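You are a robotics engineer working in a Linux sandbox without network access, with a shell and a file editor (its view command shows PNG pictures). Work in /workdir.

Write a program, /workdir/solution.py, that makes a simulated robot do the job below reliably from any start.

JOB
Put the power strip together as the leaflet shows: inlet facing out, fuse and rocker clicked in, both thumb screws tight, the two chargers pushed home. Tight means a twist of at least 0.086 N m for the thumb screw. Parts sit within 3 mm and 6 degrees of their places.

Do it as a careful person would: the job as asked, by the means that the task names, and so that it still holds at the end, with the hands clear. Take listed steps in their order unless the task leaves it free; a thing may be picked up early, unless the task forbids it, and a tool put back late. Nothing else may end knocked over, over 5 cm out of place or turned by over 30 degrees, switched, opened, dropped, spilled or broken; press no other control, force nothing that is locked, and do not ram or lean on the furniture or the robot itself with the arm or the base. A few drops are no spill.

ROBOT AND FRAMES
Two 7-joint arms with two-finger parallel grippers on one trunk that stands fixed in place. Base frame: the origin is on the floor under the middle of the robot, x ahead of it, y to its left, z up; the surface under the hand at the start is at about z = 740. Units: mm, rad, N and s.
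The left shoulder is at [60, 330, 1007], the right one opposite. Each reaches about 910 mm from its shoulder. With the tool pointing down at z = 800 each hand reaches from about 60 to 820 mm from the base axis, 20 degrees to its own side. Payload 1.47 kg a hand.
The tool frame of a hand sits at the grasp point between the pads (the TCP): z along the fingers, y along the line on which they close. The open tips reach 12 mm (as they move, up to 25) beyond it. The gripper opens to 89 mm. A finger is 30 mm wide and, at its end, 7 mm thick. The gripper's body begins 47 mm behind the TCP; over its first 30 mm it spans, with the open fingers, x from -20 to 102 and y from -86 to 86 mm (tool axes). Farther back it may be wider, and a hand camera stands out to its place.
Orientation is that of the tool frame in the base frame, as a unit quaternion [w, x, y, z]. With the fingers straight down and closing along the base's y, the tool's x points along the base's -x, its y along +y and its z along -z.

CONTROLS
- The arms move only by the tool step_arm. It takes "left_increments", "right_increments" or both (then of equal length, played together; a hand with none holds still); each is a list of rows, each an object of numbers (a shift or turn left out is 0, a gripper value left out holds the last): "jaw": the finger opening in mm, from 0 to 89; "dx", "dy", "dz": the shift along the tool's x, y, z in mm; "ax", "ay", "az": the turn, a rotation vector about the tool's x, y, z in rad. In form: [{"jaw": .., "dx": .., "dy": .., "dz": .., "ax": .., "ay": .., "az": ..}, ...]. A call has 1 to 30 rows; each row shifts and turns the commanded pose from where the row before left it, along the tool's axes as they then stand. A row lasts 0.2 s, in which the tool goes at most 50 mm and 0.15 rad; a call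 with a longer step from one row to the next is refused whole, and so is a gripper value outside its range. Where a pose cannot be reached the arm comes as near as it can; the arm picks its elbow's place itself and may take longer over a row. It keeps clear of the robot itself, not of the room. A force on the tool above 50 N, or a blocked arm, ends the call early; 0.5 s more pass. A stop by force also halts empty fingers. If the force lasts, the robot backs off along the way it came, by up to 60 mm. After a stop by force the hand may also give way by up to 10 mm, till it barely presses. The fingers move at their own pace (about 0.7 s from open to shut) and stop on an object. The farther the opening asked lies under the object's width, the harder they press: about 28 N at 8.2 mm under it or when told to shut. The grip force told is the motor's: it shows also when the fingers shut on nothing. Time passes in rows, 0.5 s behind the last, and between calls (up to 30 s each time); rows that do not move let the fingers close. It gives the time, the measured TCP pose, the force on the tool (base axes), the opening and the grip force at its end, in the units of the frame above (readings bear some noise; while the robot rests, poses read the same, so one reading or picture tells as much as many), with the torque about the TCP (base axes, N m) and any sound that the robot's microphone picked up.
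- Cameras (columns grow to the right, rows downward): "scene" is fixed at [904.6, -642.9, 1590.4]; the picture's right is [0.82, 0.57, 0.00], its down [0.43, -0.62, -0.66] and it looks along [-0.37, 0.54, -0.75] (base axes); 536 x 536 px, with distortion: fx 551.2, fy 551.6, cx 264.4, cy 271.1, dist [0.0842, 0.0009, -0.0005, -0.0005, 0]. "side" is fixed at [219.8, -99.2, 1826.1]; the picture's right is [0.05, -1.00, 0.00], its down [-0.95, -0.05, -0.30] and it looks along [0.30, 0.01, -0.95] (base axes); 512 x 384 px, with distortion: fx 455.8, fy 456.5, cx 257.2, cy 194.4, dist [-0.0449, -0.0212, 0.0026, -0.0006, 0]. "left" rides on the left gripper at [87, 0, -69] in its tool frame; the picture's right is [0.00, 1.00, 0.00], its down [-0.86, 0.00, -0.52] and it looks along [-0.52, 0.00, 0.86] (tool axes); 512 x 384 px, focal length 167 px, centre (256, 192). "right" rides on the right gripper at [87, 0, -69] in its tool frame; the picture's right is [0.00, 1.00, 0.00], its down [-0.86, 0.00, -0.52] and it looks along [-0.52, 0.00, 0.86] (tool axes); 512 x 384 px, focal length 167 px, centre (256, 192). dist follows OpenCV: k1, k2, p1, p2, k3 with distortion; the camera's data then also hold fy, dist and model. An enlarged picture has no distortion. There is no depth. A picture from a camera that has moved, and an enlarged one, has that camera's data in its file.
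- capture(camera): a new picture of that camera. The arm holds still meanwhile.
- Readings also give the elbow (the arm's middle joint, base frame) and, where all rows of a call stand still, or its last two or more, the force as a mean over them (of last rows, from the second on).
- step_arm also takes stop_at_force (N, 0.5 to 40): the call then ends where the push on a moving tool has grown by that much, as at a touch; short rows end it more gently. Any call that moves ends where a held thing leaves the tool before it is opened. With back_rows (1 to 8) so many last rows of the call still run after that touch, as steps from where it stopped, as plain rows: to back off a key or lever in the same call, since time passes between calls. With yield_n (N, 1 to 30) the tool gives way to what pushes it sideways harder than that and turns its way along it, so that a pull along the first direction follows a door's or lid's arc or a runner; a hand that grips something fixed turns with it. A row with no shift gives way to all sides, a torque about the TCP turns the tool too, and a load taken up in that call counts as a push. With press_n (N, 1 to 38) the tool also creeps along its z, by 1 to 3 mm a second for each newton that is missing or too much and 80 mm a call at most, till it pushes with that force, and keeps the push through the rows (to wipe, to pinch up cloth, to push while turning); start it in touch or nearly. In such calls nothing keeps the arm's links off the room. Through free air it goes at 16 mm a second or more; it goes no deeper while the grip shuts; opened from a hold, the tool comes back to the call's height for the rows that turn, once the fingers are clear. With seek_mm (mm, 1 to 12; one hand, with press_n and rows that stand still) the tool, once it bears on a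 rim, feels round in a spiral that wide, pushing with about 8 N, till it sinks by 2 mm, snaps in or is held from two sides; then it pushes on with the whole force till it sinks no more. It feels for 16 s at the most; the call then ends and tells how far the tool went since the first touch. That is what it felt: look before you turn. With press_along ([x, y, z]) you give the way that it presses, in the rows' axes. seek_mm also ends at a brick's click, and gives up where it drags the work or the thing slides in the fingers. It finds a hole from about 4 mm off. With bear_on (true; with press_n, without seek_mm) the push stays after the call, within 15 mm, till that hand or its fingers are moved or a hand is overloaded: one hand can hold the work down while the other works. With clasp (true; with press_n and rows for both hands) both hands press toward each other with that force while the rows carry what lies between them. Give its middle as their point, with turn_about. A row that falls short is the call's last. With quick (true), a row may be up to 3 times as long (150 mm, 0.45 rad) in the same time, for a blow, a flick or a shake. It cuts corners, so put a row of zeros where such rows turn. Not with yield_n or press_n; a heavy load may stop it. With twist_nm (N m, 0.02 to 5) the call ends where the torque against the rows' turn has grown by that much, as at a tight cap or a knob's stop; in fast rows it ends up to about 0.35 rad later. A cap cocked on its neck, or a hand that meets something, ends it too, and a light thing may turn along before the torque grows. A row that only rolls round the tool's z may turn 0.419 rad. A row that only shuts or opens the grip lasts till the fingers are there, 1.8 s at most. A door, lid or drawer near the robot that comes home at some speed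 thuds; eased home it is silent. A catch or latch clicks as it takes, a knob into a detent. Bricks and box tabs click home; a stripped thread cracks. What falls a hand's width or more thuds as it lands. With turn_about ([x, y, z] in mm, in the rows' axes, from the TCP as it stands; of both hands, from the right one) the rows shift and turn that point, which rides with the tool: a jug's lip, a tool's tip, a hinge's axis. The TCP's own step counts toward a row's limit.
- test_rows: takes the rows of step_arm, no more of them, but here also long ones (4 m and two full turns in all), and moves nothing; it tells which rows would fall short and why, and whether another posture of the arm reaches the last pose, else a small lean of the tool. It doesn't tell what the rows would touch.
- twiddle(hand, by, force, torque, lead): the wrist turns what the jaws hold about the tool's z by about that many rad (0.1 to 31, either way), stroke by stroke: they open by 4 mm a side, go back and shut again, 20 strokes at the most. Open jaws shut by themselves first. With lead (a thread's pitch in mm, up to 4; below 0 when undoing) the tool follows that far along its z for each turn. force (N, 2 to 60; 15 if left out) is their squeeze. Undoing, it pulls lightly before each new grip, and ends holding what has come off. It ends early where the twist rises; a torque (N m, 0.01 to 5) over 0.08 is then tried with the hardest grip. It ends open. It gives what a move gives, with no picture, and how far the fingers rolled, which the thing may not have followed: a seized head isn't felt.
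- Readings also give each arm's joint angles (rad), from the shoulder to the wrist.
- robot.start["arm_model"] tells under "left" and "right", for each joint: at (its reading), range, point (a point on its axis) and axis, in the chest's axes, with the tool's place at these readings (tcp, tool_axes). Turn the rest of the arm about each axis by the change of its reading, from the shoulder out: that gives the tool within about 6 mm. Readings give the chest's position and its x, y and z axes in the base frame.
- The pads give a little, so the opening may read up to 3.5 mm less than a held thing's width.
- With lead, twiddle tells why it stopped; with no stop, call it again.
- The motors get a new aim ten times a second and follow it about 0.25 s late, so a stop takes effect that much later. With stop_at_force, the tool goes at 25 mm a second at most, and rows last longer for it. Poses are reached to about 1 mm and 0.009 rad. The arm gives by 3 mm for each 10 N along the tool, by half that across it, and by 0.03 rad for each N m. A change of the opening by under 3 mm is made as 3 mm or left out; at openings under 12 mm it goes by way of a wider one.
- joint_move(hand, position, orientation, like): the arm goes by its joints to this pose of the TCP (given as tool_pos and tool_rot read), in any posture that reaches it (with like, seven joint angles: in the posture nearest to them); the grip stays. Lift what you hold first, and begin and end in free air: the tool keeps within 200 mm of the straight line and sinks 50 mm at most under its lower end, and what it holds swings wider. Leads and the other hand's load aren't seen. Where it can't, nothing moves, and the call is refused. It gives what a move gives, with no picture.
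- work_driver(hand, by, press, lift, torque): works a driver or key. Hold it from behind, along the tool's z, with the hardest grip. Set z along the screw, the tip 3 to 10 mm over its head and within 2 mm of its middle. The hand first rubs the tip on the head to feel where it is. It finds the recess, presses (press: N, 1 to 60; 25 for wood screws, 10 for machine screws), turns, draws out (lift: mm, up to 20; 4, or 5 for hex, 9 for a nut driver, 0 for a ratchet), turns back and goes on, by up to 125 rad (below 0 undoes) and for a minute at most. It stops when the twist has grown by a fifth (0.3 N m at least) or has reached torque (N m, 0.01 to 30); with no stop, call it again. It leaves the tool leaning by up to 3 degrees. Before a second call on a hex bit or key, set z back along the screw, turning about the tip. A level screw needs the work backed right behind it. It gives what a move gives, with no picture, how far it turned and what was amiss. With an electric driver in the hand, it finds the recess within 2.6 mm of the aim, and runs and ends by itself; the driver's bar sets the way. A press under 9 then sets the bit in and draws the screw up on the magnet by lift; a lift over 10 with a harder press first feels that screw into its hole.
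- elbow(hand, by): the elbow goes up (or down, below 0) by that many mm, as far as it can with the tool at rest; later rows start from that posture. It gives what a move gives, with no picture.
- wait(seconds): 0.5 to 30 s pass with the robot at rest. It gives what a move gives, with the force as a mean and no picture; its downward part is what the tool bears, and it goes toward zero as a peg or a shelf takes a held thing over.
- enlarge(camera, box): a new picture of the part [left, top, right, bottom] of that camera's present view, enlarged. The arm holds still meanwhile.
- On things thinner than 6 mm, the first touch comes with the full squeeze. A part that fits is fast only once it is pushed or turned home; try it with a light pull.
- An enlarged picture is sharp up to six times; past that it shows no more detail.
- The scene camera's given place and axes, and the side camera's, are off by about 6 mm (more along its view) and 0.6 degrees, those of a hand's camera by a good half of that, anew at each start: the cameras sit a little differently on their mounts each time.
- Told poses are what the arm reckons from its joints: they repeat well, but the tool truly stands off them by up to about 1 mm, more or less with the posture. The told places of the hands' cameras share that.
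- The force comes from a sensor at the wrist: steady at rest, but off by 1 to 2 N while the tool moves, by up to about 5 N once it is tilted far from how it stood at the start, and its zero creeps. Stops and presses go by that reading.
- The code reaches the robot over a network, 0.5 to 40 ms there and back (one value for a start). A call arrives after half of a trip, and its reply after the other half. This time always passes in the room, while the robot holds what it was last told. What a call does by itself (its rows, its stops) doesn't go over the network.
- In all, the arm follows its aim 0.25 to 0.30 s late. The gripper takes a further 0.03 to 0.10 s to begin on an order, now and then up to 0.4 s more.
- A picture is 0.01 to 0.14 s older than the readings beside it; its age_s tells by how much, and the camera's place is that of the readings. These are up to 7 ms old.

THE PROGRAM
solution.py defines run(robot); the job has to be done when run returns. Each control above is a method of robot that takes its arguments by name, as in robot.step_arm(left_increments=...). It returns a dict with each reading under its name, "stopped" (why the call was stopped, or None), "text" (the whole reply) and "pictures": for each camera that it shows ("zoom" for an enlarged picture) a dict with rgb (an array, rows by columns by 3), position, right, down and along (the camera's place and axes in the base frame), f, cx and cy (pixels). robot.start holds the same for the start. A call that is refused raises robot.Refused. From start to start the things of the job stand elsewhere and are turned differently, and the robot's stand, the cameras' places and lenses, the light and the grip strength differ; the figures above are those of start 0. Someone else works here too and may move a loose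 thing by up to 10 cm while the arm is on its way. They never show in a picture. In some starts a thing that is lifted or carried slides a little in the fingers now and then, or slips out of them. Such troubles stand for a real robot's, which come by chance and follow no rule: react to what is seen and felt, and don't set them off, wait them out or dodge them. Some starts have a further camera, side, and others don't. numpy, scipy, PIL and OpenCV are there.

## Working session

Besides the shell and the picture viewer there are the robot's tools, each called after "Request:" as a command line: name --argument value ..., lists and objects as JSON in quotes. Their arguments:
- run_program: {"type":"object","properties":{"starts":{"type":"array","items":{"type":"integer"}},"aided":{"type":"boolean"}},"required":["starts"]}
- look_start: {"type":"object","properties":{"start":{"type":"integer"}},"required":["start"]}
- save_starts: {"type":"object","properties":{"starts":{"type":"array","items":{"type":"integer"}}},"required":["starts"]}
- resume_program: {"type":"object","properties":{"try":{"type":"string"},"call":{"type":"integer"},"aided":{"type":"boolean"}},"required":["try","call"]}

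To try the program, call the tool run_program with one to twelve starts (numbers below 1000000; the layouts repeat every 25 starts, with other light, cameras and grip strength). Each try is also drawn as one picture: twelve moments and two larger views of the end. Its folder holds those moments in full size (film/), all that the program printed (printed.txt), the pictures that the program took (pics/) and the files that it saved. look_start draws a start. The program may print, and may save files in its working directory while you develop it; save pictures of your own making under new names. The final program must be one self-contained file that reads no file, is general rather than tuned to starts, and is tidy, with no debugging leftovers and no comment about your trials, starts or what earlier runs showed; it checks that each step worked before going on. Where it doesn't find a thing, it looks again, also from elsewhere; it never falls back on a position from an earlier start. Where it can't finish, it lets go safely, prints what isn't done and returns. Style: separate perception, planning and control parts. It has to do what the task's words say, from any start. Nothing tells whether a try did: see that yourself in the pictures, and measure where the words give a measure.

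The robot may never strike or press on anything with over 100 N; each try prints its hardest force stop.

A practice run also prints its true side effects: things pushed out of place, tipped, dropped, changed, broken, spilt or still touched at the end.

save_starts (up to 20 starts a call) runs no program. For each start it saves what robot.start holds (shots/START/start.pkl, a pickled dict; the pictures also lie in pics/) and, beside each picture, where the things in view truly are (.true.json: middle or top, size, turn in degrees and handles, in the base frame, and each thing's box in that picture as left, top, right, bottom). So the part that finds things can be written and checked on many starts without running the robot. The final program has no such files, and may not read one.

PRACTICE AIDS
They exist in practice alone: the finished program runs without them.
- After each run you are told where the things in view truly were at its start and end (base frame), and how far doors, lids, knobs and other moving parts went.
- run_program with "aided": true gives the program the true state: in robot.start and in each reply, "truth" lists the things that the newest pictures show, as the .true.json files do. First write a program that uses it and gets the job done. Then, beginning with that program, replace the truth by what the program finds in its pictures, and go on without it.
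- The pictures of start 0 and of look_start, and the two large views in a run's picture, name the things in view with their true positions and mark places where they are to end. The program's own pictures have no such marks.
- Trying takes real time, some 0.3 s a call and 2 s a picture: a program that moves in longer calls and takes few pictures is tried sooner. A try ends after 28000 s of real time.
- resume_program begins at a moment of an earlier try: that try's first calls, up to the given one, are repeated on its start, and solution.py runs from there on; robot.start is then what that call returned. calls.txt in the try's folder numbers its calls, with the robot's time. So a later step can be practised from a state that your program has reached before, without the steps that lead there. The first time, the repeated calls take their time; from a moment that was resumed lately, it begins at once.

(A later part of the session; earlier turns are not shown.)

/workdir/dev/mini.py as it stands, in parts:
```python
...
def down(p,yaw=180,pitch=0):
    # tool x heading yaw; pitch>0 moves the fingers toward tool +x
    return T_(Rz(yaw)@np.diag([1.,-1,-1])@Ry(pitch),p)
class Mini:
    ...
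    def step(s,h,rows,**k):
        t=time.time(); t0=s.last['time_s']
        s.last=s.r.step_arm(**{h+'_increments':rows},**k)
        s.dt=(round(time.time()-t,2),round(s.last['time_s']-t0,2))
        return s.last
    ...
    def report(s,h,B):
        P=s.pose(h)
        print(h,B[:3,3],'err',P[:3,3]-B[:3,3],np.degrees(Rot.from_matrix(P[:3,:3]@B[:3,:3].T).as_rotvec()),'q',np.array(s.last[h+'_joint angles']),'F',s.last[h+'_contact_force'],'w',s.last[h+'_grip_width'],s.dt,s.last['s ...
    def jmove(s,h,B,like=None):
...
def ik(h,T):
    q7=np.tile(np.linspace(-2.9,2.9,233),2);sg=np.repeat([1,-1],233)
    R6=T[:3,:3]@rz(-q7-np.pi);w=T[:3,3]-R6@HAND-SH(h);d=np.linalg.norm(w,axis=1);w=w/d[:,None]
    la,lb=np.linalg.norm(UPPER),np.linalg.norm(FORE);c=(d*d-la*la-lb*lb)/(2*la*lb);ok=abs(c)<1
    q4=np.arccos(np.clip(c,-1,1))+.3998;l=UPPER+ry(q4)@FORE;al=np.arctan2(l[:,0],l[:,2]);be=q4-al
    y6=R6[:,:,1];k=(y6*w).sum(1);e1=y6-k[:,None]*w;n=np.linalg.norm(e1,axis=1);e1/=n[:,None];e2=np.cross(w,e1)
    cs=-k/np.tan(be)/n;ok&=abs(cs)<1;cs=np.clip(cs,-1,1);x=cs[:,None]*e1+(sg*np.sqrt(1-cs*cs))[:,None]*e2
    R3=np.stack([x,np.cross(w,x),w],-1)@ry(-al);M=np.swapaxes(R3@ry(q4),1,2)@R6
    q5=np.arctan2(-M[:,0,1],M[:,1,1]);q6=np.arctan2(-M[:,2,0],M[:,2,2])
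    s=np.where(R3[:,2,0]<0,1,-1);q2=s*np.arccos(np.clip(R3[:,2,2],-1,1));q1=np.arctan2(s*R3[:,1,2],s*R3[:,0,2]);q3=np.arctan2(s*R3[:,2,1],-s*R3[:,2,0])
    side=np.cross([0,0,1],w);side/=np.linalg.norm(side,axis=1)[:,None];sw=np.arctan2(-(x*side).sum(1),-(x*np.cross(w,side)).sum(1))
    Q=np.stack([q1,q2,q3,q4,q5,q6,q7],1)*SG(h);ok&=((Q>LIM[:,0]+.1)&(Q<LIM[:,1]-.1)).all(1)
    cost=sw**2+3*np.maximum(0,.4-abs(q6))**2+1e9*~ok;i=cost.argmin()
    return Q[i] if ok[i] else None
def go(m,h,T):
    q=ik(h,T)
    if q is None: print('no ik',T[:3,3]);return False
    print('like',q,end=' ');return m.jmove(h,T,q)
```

View /workdir/v/a.png

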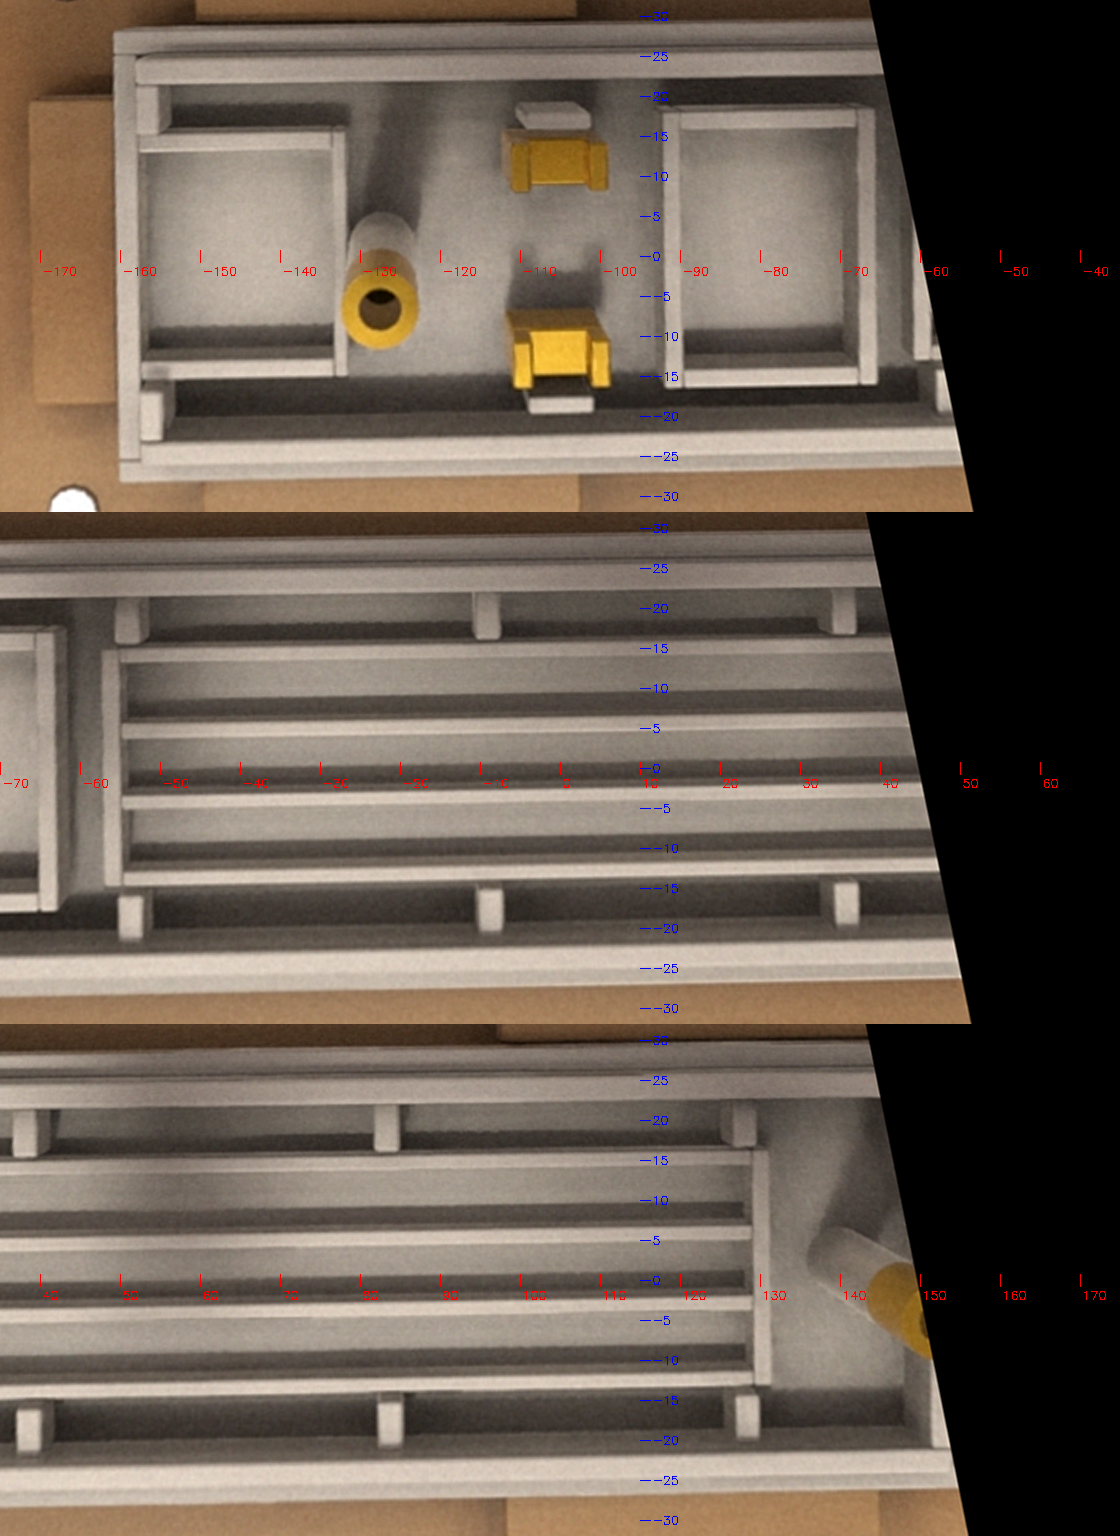

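```bash
cd /workdir; mkdir -p src; cat > src/00_head.py <<'E'
"""Assembles the power strip in the order of its leaflet.

Models      the shapes of the parts, the fixtures and the hand, and where each part belongs
Perception  finds things by colour in the hand cameras' pictures and fits the models to their edges
Planning    chooses hand, grip and posture, with stops on the table where one grip won't do
Control     guarded moves, and picking, seating, pressing and screwing, each with its checks

Lengths are in mm and angles in rad. A pose is a 4 x 4 matrix, in the base frame unless told otherwise.
"""
import itertools
from dataclasses import dataclass, field

import cv2
import numpy as np
from scipy.optimize import least_squares
from scipy.spatial.transform import Rotation

HANDS = ("left", "right")
X, Y, Z = np.eye(3)
DEG = np.pi / 180


# ======================================================================================================================
# Geometry
# ======================================================================================================================

def turn(vector):
    """The rotation matrix of a rotation vector."""
    return cv2.Rodrigues(np.asarray(vector, float))[0]


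def turn_vector(matrix):
    return Rotation.from_matrix(matrix).as_rotvec()


def frame(rotation=None, origin=(0, 0, 0)):
    pose = np.eye(4)
    if rotation is not None:
        pose[:3, :3] = rotation
    pose[:3, 3] = origin
    return pose


def inverse(pose):
    return frame(pose[:3, :3].T, -pose[:3, :3].T @ pose[:3, 3])


def carry(pose, points):
    """Points given in a pose's own axes, as seen from outside."""
    return np.asarray(points) @ pose[:3, :3].T + pose[:3, 3]


def shifted(pose, by):
    return frame(pose[:3, :3], pose[:3, 3] + by)


def swung(pose, vector, pivot):
    """The pose turned by a rotation vector about a point."""
    rotation = turn(vector)
    return frame(rotation, pivot - rotation @ pivot) @ pose


def nudged(pose, step):
    """The pose shifted by step[:3] and turned about its origin by step[3:]."""
    return frame(turn(step[3:]) @ pose[:3, :3], pose[:3, 3] + step[:3])


def offset(pose, origin):
    """The step that nudges origin into pose."""
    return np.r_[pose[:3, 3] - origin[:3, 3], turn_vector(pose[:3, :3] @ origin[:3, :3].T)]


def length(vectors):
    return np.linalg.norm(vectors, axis=-1)


def unit(vectors):
    return vectors / np.maximum(length(vectors), 1e-9)[..., None]


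def dot(a, b):
    return (a * b).sum(-1)


def heading(vector):
    return np.arctan2(vector[1], vector[0])


def spread(low, high, spacing):
    """The middles of equal pieces, no longer than spacing, of a range."""
    count = max(1, int(np.ceil((high - low) / spacing)))
    return low + (np.arange(count) + 0.5) * (high - low) / count


E
cat > src/10_shape.py <<'E'
# ======================================================================================================================
# Models
# ======================================================================================================================

@dataclass
class Solid:
    """A box or an upright cylinder. A hollow one is cut out of the solid that it lies in."""
    low: np.ndarray
    high: np.ndarray
    colour: str
    round: bool = False
    hollow: bool = False
    bevel: float = 0.0


def box(x, y, z, colour, **more):
    """Each extent is a range, or a half size about zero."""
    ranges = np.array([sorted(e) if np.ndim(e) else (-e, e) for e in (x, y, z)], float)
    return Solid(ranges[:, 0], ranges[:, 1], colour, **more)


def rod(x, y, radius, z, colour, **more):
    return box(around(x, radius), around(y, radius), z, colour, round=True, **more)


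def around(middle, half):
    return middle - half, middle + half


class Shape:
    """A union of solids, with samples of its edges and of its faces."""

    def __init__(self, solids, spacing, print_outline=()):
        self.solids = solids
        low = np.array([s.low + 0.3 * s.bevel for s in solids])
        high = np.array([s.high - 0.3 * s.bevel for s in solids])
        self.middles, self.halves = (low + high) / 2, (high - low) / 2
        self.round = np.array([s.round for s in solids])
        self.signs = np.array([-1 if s.hollow else 1 for s in solids])
        self.low, self.high = np.min([s.low for s in solids], 0), np.max([s.high for s in solids], 0)
        self.corners = np.array(list(itertools.product(*zip(self.low, self.high))))
        self.radius = length(self.corners).max()
        self._sample_edges(spacing, np.array(print_outline))
        self._sample_faces(2 * spacing)

    def _sample_edges(self, spacing, outline):
        """Each sample has a point, a tangent, the normals of its two faces and the radius it is rounded by."""
        rows = []
        for solid in self.solids:
            middle, half = (solid.low + solid.high) / 2, (solid.high - solid.low) / 2
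            bevel = half[0] if solid.round else solid.bevel
            for i, j, k in ((2, 0, 1),) if solid.round else ((0, 1, 2), (1, 2, 0), (2, 0, 1)):
                for a, b in itertools.product((1, -1), repeat=2) if not (solid.hollow and bevel) else ():
                    tangent, first, second = np.eye(3)[[i, j, k]] * [[1], [a], [b]]
                    corner = middle + first * (half[j] - bevel) + second * (half[k] - bevel)
                    rows += [np.r_[corner + s * tangent, tangent, first, second, bevel]
                             for s in spread(solid.bevel - half[i], half[i] - solid.bevel, spacing)]
            for angle in spread(0, 2 * np.pi, min(spacing / half[0], 0.5)) if solid.round else ():
                out = np.array([np.cos(angle), np.sin(angle), 0])
                rows += [np.r_[middle + half * (out + cap), np.cross(Z, out), out, cap, 0] for cap in (Z, -Z)]
        rows = np.array(rows)
        quarters = np.array([self.colour_at(rows[:, :3] + 0.07 * (a * rows[:, 6:9] + b * rows[:, 9:12]))
                             for a, b in itertools.product((1, -1), repeat=2)])
        filled = (quarters != "").sum(0)
        two_colours = np.array([len(set(colours) - {""}) > 1 for colours in quarters.T])
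        rows = list(rows[(rows[:, 12] > 0) | (filled == 1) | (two_colours & (filled < 4))])
        for start, end in zip(outline, np.roll(outline, -1, 0)):
            rows += [np.r_[start + s * unit(end - start), unit(end - start), Z, Z, 0]
                     for s in spread(0, length(end - start), spacing)]
        self.edges = np.array(rows)

    def _sample_faces(self, spacing):
        rows = []
        for solid in self.solids:
            middle, half = (solid.low + solid.high) / 2, (solid.high - solid.low) / 2
            sign = -1 if solid.hollow else 1
            for i, side in itertools.product((2,) if solid.round else range(3), (1, -1)):
                steps = [[side * half[k]] if k == i else spread(solid.bevel - half[k], half[k] - solid.bevel, spacing)
                         for k in range(3)]
                rows += [np.r_[middle + p, sign * side * np.eye(3)[i], 0.3 * solid.bevel]
                         for p in itertools.product(*steps) if not solid.round or length(p[:2]) < 0.9 * half[0]]
            for angle in spread(0, 2 * np.pi, min(spacing / half[0], 0.8)) if solid.round else ():
                out = np.array([np.cos(angle), np.sin(angle), 0])
                rows += [np.r_[middle + half * out + z * Z, sign * out, 0] for z in spread(-half[2], half[2], spacing)]
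        rows = np.array(rows)
        colours = self.colour_at(rows[:, :3] - (0.05 + rows[:, 6:]) * rows[:, 3:6])
        bare = (colours != "") & (self.colour_at(rows[:, :3] + 0.05 * rows[:, 3:6]) == "")
        self.faces, self.normals, self.colours = rows[bare, :3], rows[bare, 3:6], colours[bare]

    def colour_at(self, points):
        """The colour of the material at each point, "" in the air."""
        scaled = np.abs(points[:, None] - self.middles) / self.halves
        inside = (scaled.max(2) < 1) & (~self.round | (length(scaled[..., :2]) < 1))
        names = np.array([s.colour for s in self.solids])
        return np.where(inside @ self.signs > 0, names[(inside & (self.signs > 0)).argmax(1)], "")

    def hides(self, points, eye, grown=0.0):
        """Whether material, grown by so much, lies between each point and the eye."""
        halves = np.maximum(self.halves + grown * self.signs[:, None], 0.01)
        start = ((eye - self.middles) / halves).astype(np.float32)
        way = ((points - eye)[:, None] / halves).astype(np.float32) + 1e-9
        enter, leave = (-np.sign(way) - start) / way, (np.sign(way) - start) / way
        enter, leave = np.maximum(enter.max(2), 0), np.minimum(leave.min(2), 1)
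        if self.round.any():
            start, way = start[self.round, :2], way[:, self.round, :2]
            nearest = -dot(start, way) / dot(way, way)
            miss = start + nearest[..., None] * way
            half_chord = np.sqrt(np.maximum(1 - dot(miss, miss), 0) / dot(way, way))
            enter[:, self.round] = np.maximum(enter[:, self.round], nearest - half_chord)
            leave[:, self.round] = np.minimum(leave[:, self.round], nearest + half_chord)
        return np.maximum(leave - enter, 0) @ self.signs * length(points - eye) > 0.1

    def edges_seen_from(self, eye):
        """Points and tangents of the sharp edges and of the rounded ones' outlines, and their indices."""
        points, tangents, first, second = np.split(self.edges[:, :12], 4, axis=1)
        bevel, sight = self.edges[:, 12], eye - points
        out = unit(np.cross(tangents, sight))
        points = points + out * (bevel * np.sign(dot(out, first + second)))[:, None]
        index = np.flatnonzero((bevel == 0) | (dot(first, sight) * dot(second, sight) < 0))
        index = index[~self.hides(points[index], eye, -0.01)]
        return points[index], tangents[index], index

    def faces_seen_from(self, eye):
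        index = np.flatnonzero(dot(self.normals, unit(eye - self.faces)) > 0.25)
        index = index[~self.hides(self.faces[index], eye, -0.01)]
        return self.faces[index], self.colours[index]


E
cat > dev/fit0.py <<'E'
import pickle,sys,time
np.set_printoptions(precision=2,suppress=True,linewidth=200)
class Pic:
    def __init__(s,raw,mount=np.eye(4)):
        s.rgb=raw['rgb'];s.f=raw['f'];s.c=np.array([raw['cx'],raw['cy']])-.5
        R=Rotation.from_matrix(np.array([raw['right'],raw['down'],raw['along']]).T).as_matrix()
        s.told=frame(R,raw['position']);s.pose=s.told@mount
        s.smooth=cv2.GaussianBlur(s.rgb.astype('f4'),(0,0),.7)
    def project(s,P):
        l=carry(inverse(s.pose),P);return s.c+s.f*l[...,:2]/np.maximum(l[...,2:],1)
    def peaks(s,uv,n,reach):
        o=np.arange(-reach-2,reach+3);t=n[:,::-1]*[1,-1]
        g=uv[:,None]+o[None,:,None]*n[:,None]
        pr=sum(cv2.remap(s.smooth,(g+k*t[:,None]).astype('f4'),None,cv2.INTER_LINEAR,borderMode=cv2.BORDER_REPLICATE) for k in(-2,0,2))/3
        G=length(pr[:,2:]-pr[:,:-2])/2;a,b,c=G[:,:-2],G[:,1:-1],G[:,2:]
        pk=(b>=a)&(b>c);pos=o[2:-2]+np.where(pk,.5*(a-c)/np.minimum(a-2*b+c,-1e-6),0)
        return pos,np.where(pk&(b>2.5),b,0)
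def measure(pic,shape,pose,reach,block=None):
    P,t,idx=shape.edges_seen_from(carry(inverse(pose),pic.pose[:3,3]))
    W=carry(pose,P);uv=pic.project(W);d=pic.project(carry(pose,P+t))-uv;n=unit(d)[:,::-1]*[1,-1]
    ok=(uv>3).all(1)&(uv<[508,380]).all(1)&(length(d)>.25*pic.f/length(W-pic.pose[:3,3]))
    if block is not None: ok&=~block(W)
    uv,n,idx,P=uv[ok],n[ok],idx[ok],P[ok]
    if not len(uv): return idx,P,uv,n,np.zeros(0),np.zeros(0)
    pos,st=pic.peaks(uv,n,reach);sc=np.sqrt(st)*np.exp(-.5*(pos/(reach*.5))**2);j=sc.argmax(1);r=np.arange(len(j))
    return idx,P,uv,n,pos[r,j],st[r,j]
def allpts(shape,eye):
    points, tangents, first, second = np.split(shape.edges[:, :12], 4, axis=1)
    out = unit(np.cross(tangents, eye-points))
    return points + out * (shape.edges[:,12] * np.sign(dot(out, first + second)))[:, None]
def overlay(pic,shape,pose,sc=2,im=None):
    if im is None: im=cv2.resize(pic.rgb[:,:,::-1],None,fx=sc,fy=sc,interpolation=cv2.INTER_CUBIC)
    idx,P,uv,n,d,st=measure(pic,shape,pose,3)
    for p,dd,s in zip(uv,d,st): cv2.circle(im,tuple(np.round(((p+.5)*sc-.5)*8).astype(int)),8,(0,255,0) if s>0 and abs(dd)<1 else (0,0,255),-1,cv2.LINE_AA,3)
    return im
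def bundle(pics,build,par,pose,psig,free,mounts=None,reaches=(8,5,3,3,2,2),vsig=(.4,.0007),verbose=True,prior=None):
    """pics have .hand; mounts: dict hand->4x4 (estimated if given)"""
    par=dict(par);p0=dict(par);pose0=pose.copy() if prior is None else prior;V=np.zeros((len(pics),6));H=list(mounts or {});nf=len(free);N=nf+6+6*len(H)+6*len(pics)
    for reach in reaches:
        sh=build(par);shs=[]
        for k in free:
            for e in (1e-3,-1e-3):
                s2=build({**par,k:par[k]+e})
                if len(s2.edges)==len(sh.edges): break
            else: print('count changes',k);s2=sh
            shs.append((s2,e))
        J=[];r=[];w=[]
        for i,pic in enumerate(pics):
            if mounts: pic.pose=pic.told@mounts[pic.hand]
            T=nudged(pose,V[i]);idx,P,uv,n,d,st=measure(pic,sh,T,reach,getattr(pic,'block',None));j=np.zeros((len(d),N));eye=carry(inverse(T),pic.pose[:3,3])
            for k,(s2,e) in enumerate(shs): j[:,k]=dot(pic.project(carry(T,allpts(s2,eye)[idx]))-uv,n)/e
            for k in range(6):
                e=np.eye(6)[k]*1e-5;j[:,nf+k]=j[:,nf+6+6*len(H)+6*i+k]=dot(pic.project(carry(nudged(T,e),P))-uv,n)/1e-5
                if mounts:
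                    keep=pic.pose;pic.pose=pic.told@nudged(mounts[pic.hand],e);j[:,nf+6+6*H.index(pic.hand)+k]=dot(pic.project(carry(T,P))-uv,n)/1e-5;pic.pose=keep
            J.append(j);r.append(d);w.append(st/(st+8))
        J=np.vstack(J);r=np.concatenate(r);w=np.concatenate(w)
        pm=np.r_[[p0[k]-par[k] for k in free],offset(pose0,pose),*[offset(np.eye(4),mounts[h]) for h in H],-V.ravel()]
        ps=np.r_[[1.5]*nf,psig,([3]*3+[.006]*3)*len(H),([vsig[0]]*3+[vsig[1]]*3)*len(pics)];x=np.zeros(N)
        for it in range(6):
            e=r-J@x;ww=w/(1+(e/(reach/4))**2)/2
            A=J.T@(J*ww[:,None])+np.diag(ps**-2.);x=np.linalg.solve(A,J.T@(ww*r)+pm/ps**2)
        for k,key in enumerate(free): par[key]+=x[k]
        pose=nudged(pose,x[nf:nf+6])
        for k,h in enumerate(H): mounts[h]=nudged(mounts[h],x[nf+6+6*k:nf+12+6*k])
        V+=x[nf+6+6*len(H):].reshape(-1,6)
    sd=np.sqrt(np.diag(np.linalg.inv(A)))
    if verbose:
        print('med res',np.median(abs(e[w>0])).round(2),'pose',pose[:3,3],np.degrees(turn_vector(pose[:3,:3])),'view sd',V.std(0)[:3])
        print(' '.join(f'{k}={par[k]:.2f}({sd[i]:.2f})' for i,k in enumerate(free)))
        for h in H: o=offset(mounts[h],np.eye(4));print(h,o[:3],np.degrees(o[3:]))
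    if mounts:
        for pic in pics: pic.pose=pic.told@mounts[pic.hand]
    return par,pose,V
def load(S,ids,mounts=None):
    out=[]
    for i in ids:
        p=Pic(S[i],mounts[S[i]['hand']] if mounts else np.eye(4));p.hand=S[i]['hand'];p.raw=S[i];out.append(p)
    return out
def tile(ims,cols,name='v/a.png'):
    ims=list(ims)
    while len(ims)%cols: ims.append(np.zeros_like(ims[0]))
    cv2.imwrite(name,np.vstack([np.hstack(ims[i:i+cols]) for i in range(0,len(ims),cols)]))
Shape._sample_faces=lambda *a:None
E
cat > dev/m_base.py <<'E'
for f in('src/00_head.py','src/10_shape.py','dev/fit0.py'): exec(open(f).read())
from types import SimpleNamespace as NS
S=pickle.load(open('d1/shots.pkl','rb'))
par=dict(jx=178,jy=44,jz=4,cz=8,cy0=29.3,cy1=39.3,cx0=100,cx1=150,ex0=160.3,ex1=170.3,ey=20,fz=7,wz=13,lz=17,ly1=26,ly0=23,lx1=157,lx0=154,ly2=16,
 iz=13.1,iy0=13.6,iy1=16,ix0=-132.2,ix1=-130.5,p1=-125.5,p2=145,pz=42,pr=4,pb=34,hr=2.2,sx=-75.5,sa=11.6,sb=15.6,st=2,sz=13,mx=39,ml=93.6,mt=2,mz=13,w0=3.7,w1=5.5,w2=13.6,w3=15.5,rz=15,rh=1.5,ry=15.6,
 fx=-103,fy=12,fw=3,f0=3.2,f1=5.5,fz1=22,fz0=15,gy0=17,gy1=19,gx=4,gz=21,nx=168,ny=36,nr=3,nz=5)
def build(p):
    p=NS(**p);W='white'
    s=[box(p.jx,p.jy,(0,p.jz),'wood'),box(160,29,(p.jz,p.fz),W),box((-160,-157),p.ly0,(p.fz,p.wz),W),box((p.lx0,160),p.ly0,(p.fz,p.wz),W),box((p.lx0,p.lx1),p.ly0,(p.wz,p.lz),W),
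       box((p.ix0,p.ix1),p.iy1,(p.fz,p.iz),W),box(around(p.sx,p.sa+p.st),p.sb+p.st,(p.fz,p.sz),W),box(around(p.sx,p.sa),p.sb,(p.fz,p.sz),W,hollow=True)]
    for x in(p.p1,p.p2): s+=[rod(x,0,p.pr,(p.fz,p.pb),W),rod(x,0,p.pr,(p.pb,p.pz),'brass'),rod(x,0,p.hr,(p.pb+1,p.pz),'brass',hollow=True)]
    for k in(1,-1):
        r=lambda a,b:(k*a,k*b)
        s+=[box((p.cx0,p.cx1),r(p.cy0,p.cy1),(p.jz,p.cz),'wood'),box((-p.cx0,-p.cx1),r(p.cy0,p.cy1),(p.jz,p.cz),'wood'),box(r(p.ex0,p.ex1),p.ey,(p.jz,p.cz),'wood'),
            box(160,r(p.ly0,29),(p.fz,p.wz),W),box(p.lx1,r(p.ly0,p.ly1),(p.wz,p.lz),W),box((-p.lx1,-p.lx0),r(p.ly2,p.ly0),(p.wz,p.lz),W),
            box((-157,p.ix0),r(p.iy0,p.iy1),(p.fz,p.iz),W),box(around(p.mx,p.ml),r(p.w0,p.w1),(p.fz,p.mz),W),box(around(p.mx,p.ml),r(p.w2,p.w3),(p.fz,p.mz),W),
            box((p.mx+k*p.ml,p.mx+k*(p.ml+p.mt)),p.w3,(p.fz,p.mz),W),
            box(around(p.fx,p.f1),around(k*p.fy,p.fw),(p.fz,p.fz1),'brass'),box(around(p.fx,p.f0),around(k*p.fy,p.fw),(p.fz0,p.fz1),'brass',hollow=True),box(around(p.fx,p.gx),r(p.gy0,p.gy1),(p.fz,p.gz),W),
            rod(p.nx,k*p.ny,p.nr,(p.jz,p.nz),'steel'),rod(-p.nx,k*p.ny,p.nr,(p.jz,p.nz),'steel')]
        s+=[box(around(p.mx+46*i,p.rh),r(p.ry,p.ly0),(p.fz,p.rz),W) for i in range(-2,3)]
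    return Shape(s,2.0137)
if __name__=='__main__':
    mounts={'right':np.eye(4)}
    pics=load(S,range(12));pose=frame(turn(-89.5*DEG*Z),[586,-79.5,740])
    # start from the hand-marked points
    obs={(-125.5,0,42):{0:(246.5,227),1:(237.5,213.5),2:(247,176.5),3:(262,219.5)},(-160,-29,13):{0:(130,303),1:(116,35),3:(361,316)},(-160,29,13):{0:(107,74),1:(362,35),3:(161,316),2:(414,207)},(145,0,42):{10:(18,316)}}
    def res(x):
        r=[x[:3]/3,x[3:6]/.006]
        for P,o in obs.items():
            for j,uv in o.items():
                pics[j].pose=pics[j].told@nudged(np.eye(4),x[:6]);r.append(pics[j].project(carry(nudged(pose,np.r_[x[6:8],0,0,0,x[8]]),P))-uv)
        return np.concatenate(r)
    o=least_squares(res,np.zeros(9));x=o.x;print(x,o.fun.std());mounts['right']=nudged(np.eye(4),x[:6]);pose=nudged(pose,np.r_[x[6:8],0,0,0,x[8]])
    sig=[5,5,.01,1e-4,1e-4,.02]
    free=[k for k in par if k not in('fz',)]
    par,pose,V=bundle(pics,build,par,pose,sig,free,mounts,reaches=(6,4,4,3,3,2))
    pickle.dump((par,pose,mounts),open('d1/base.pkl','wb'))
    sh=build(par);tile([overlay(pics[i],sh,nudged(pose,V[i]),1.6) for i in(0,1,10,11)],2)
E
time python dev/m_base.py
```

```text
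[ 1.61  0.32 -0.15  0.   -0.    0.01 -1.62 -0.34 -0.01] 1.5765744811530802
count changes iy0
med res 0.18 pose [584.47 -79.96 740.  ] [ -0.     0.   -90.39] view sd [0.48 0.22 0.12]
jx=177.93(0.11) jy=42.91(0.07) jz=8.59(0.48) cz=8.67(0.48) cy0=29.23(0.08) cy1=38.89(0.11) cx0=100.21(0.07) cx1=149.74(0.10) ex0=160.30(1.50) ex1=171.79(0.11) ey=19.87(0.09) wz=12.52(0.42) lz=16.92(0.42) ly1=25.39(0.02) ly0=22.52(0.02) lx1=156.32(0.07) lx0=153.60(0.07) ly2=16.19(0.10) iz=13.10(0.45) iy0=13.44(0.05) iy1=15.70(0.04) ix0=-132.03(0.07) ix1=-130.45(0.07) p1=-125.88(0.06) p2=144.97(0.16) pz=42.76(0.48) pr=4.21(0.04) pb=31.48(0.56) hr=2.21(0.05) sx=-75.94(0.05) sa=11.47(0.04) sb=15.51(0.04) st=2.24(0.04) sz=13.69(0.42) mx=39.01(0.06) ml=93.43(0.05) mt=2.23(0.06) mz=11.72(0.42) w0=3.63(0.02) w1=5.53(0.02) w2=13.45(0.02) w3=15.31(0.02) rz=13.62(0.43) rh=1.52(0.03) ry=15.11(0.05) fx=-103.95(0.06) fy=12.04(0.05) fw=2.84(0.04) f0=3.88(0.07) f1=5.92(0.07) fz1=22.05(0.50) fz0=16.88(0.62) gy0=16.57(0.07) gy1=18.49(0.07) gx=3.97(0.09) gz=20.81(0.52) nx=168.00(1.50) ny=36.00(1.50) nr=3.00(1.50) nz=5.00(1.50)
right [1.78 0.41 1.13] [ 0.21 -0.28  0.68]
real	1m59.668s
user	2m0.043s
sys	0m0.768s
```

View /workdir/v/a.png

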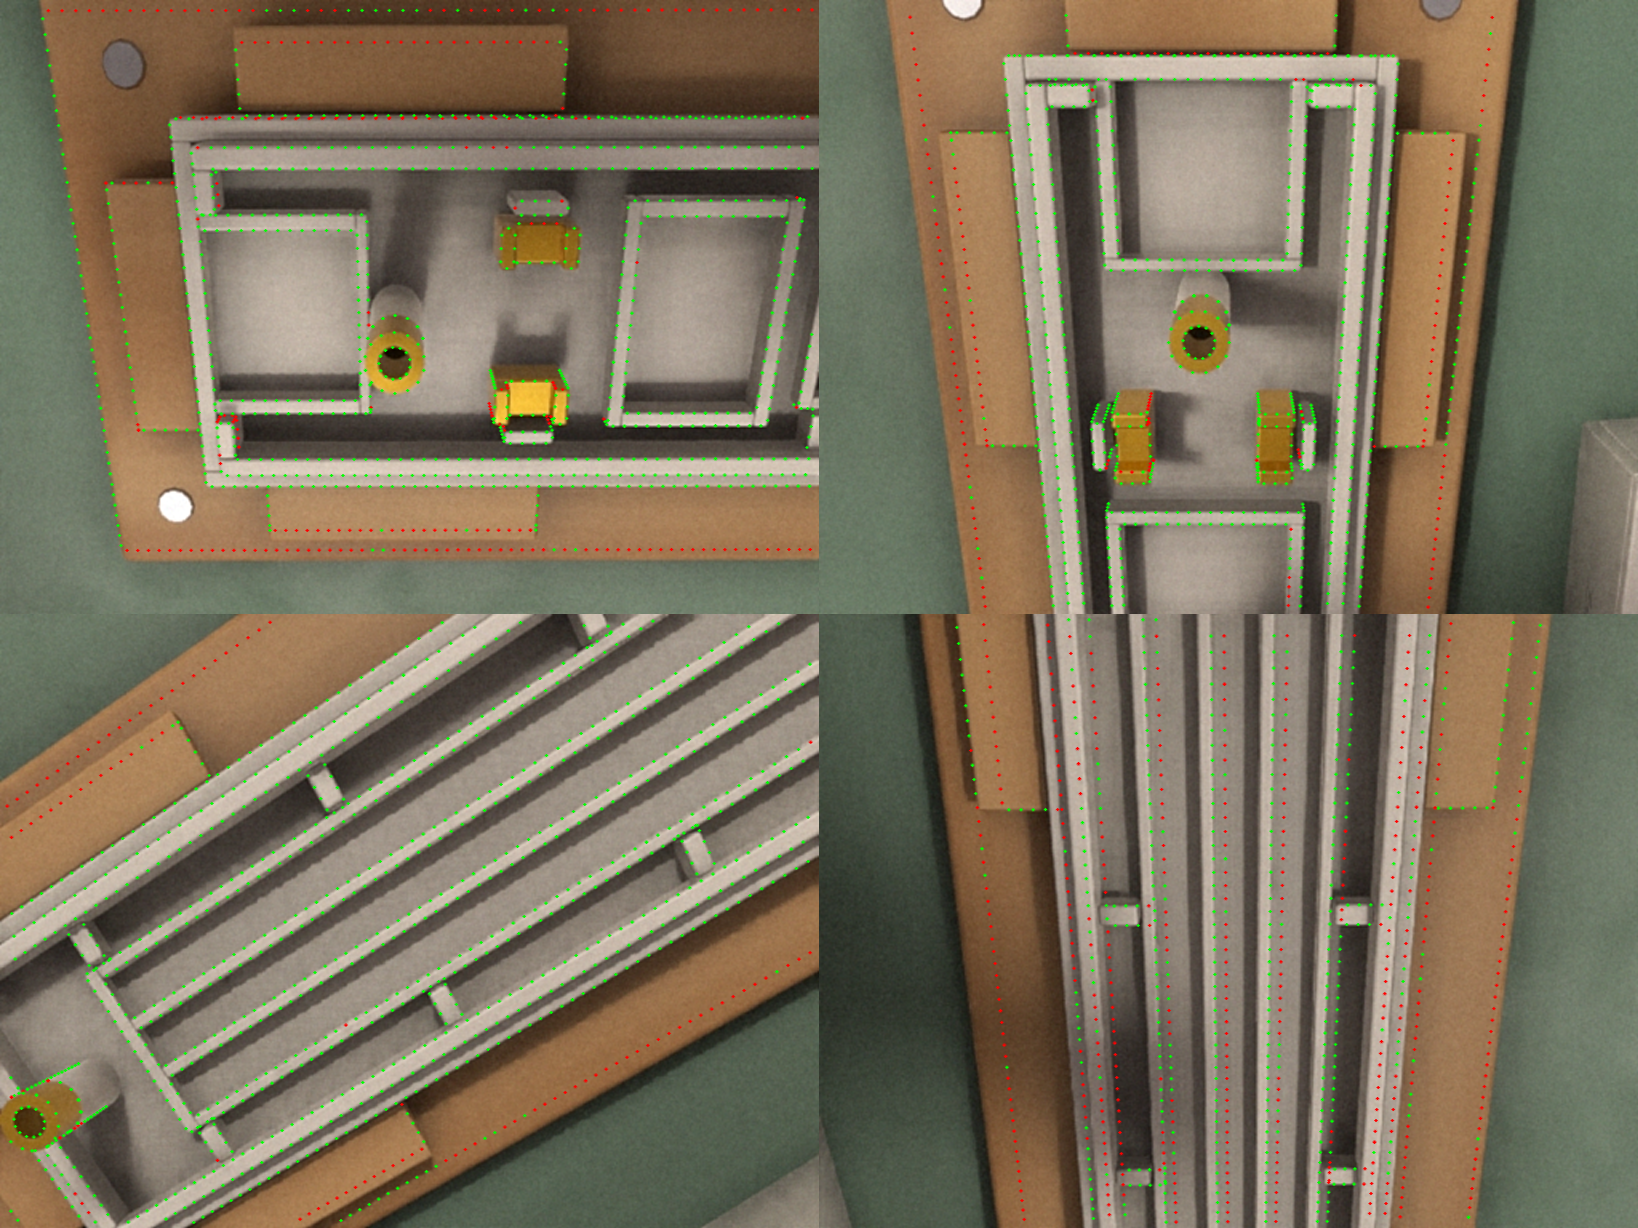

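```bash
cd /workdir; df -h . | tail -1
sed -i 's/cost=sw\*\*2+/cost=sw**2+.15*q5**2+/' dev/mini.py
cat > exp/e3.py <<'E'
def run(robot):
    m=Mini(robot)
    def campose(c,yaw,pitch):
        T=down([0,0,0],yaw,pitch);T[:3,3]=np.array(c)-T[:3,:3]@[87,0,-69];return T
    go(m,'left',down([250,450,1050],20))
    for h,ps in (('right',[(480,-60),(750,-60),(750,-420),(480,-420)]),('left',[(480,300),(750,300)])):
        for x,y in ps:
            go(m,h,campose([x,y,1110],0,10))
            for v in range(4):
                for u in range(4):
                    robot.enlarge(camera=h,box=[88+u*84,v*63,88+u*84+85.33,v*63+64])
            robot.enlarge(camera=h,box=[88,0,424,252])
        robot.enlarge(camera=h,box=[154,170,358,323])
        if h=='right': go(m,h,down([250,-450,1050],-20))
E
sed -i "s/^        print(h,B\[:3,3\],'err'/        if VERB or s.last['stopped']: print(h,B[:3,3],'err'/; s/print('like',q,end=' ');//; 1a VERB=False" dev/mini.py
cat dev/mini.py exp/e3.py > solution.py
```

```text
/dev/vda        252G  1.6G   80G   2% /
```

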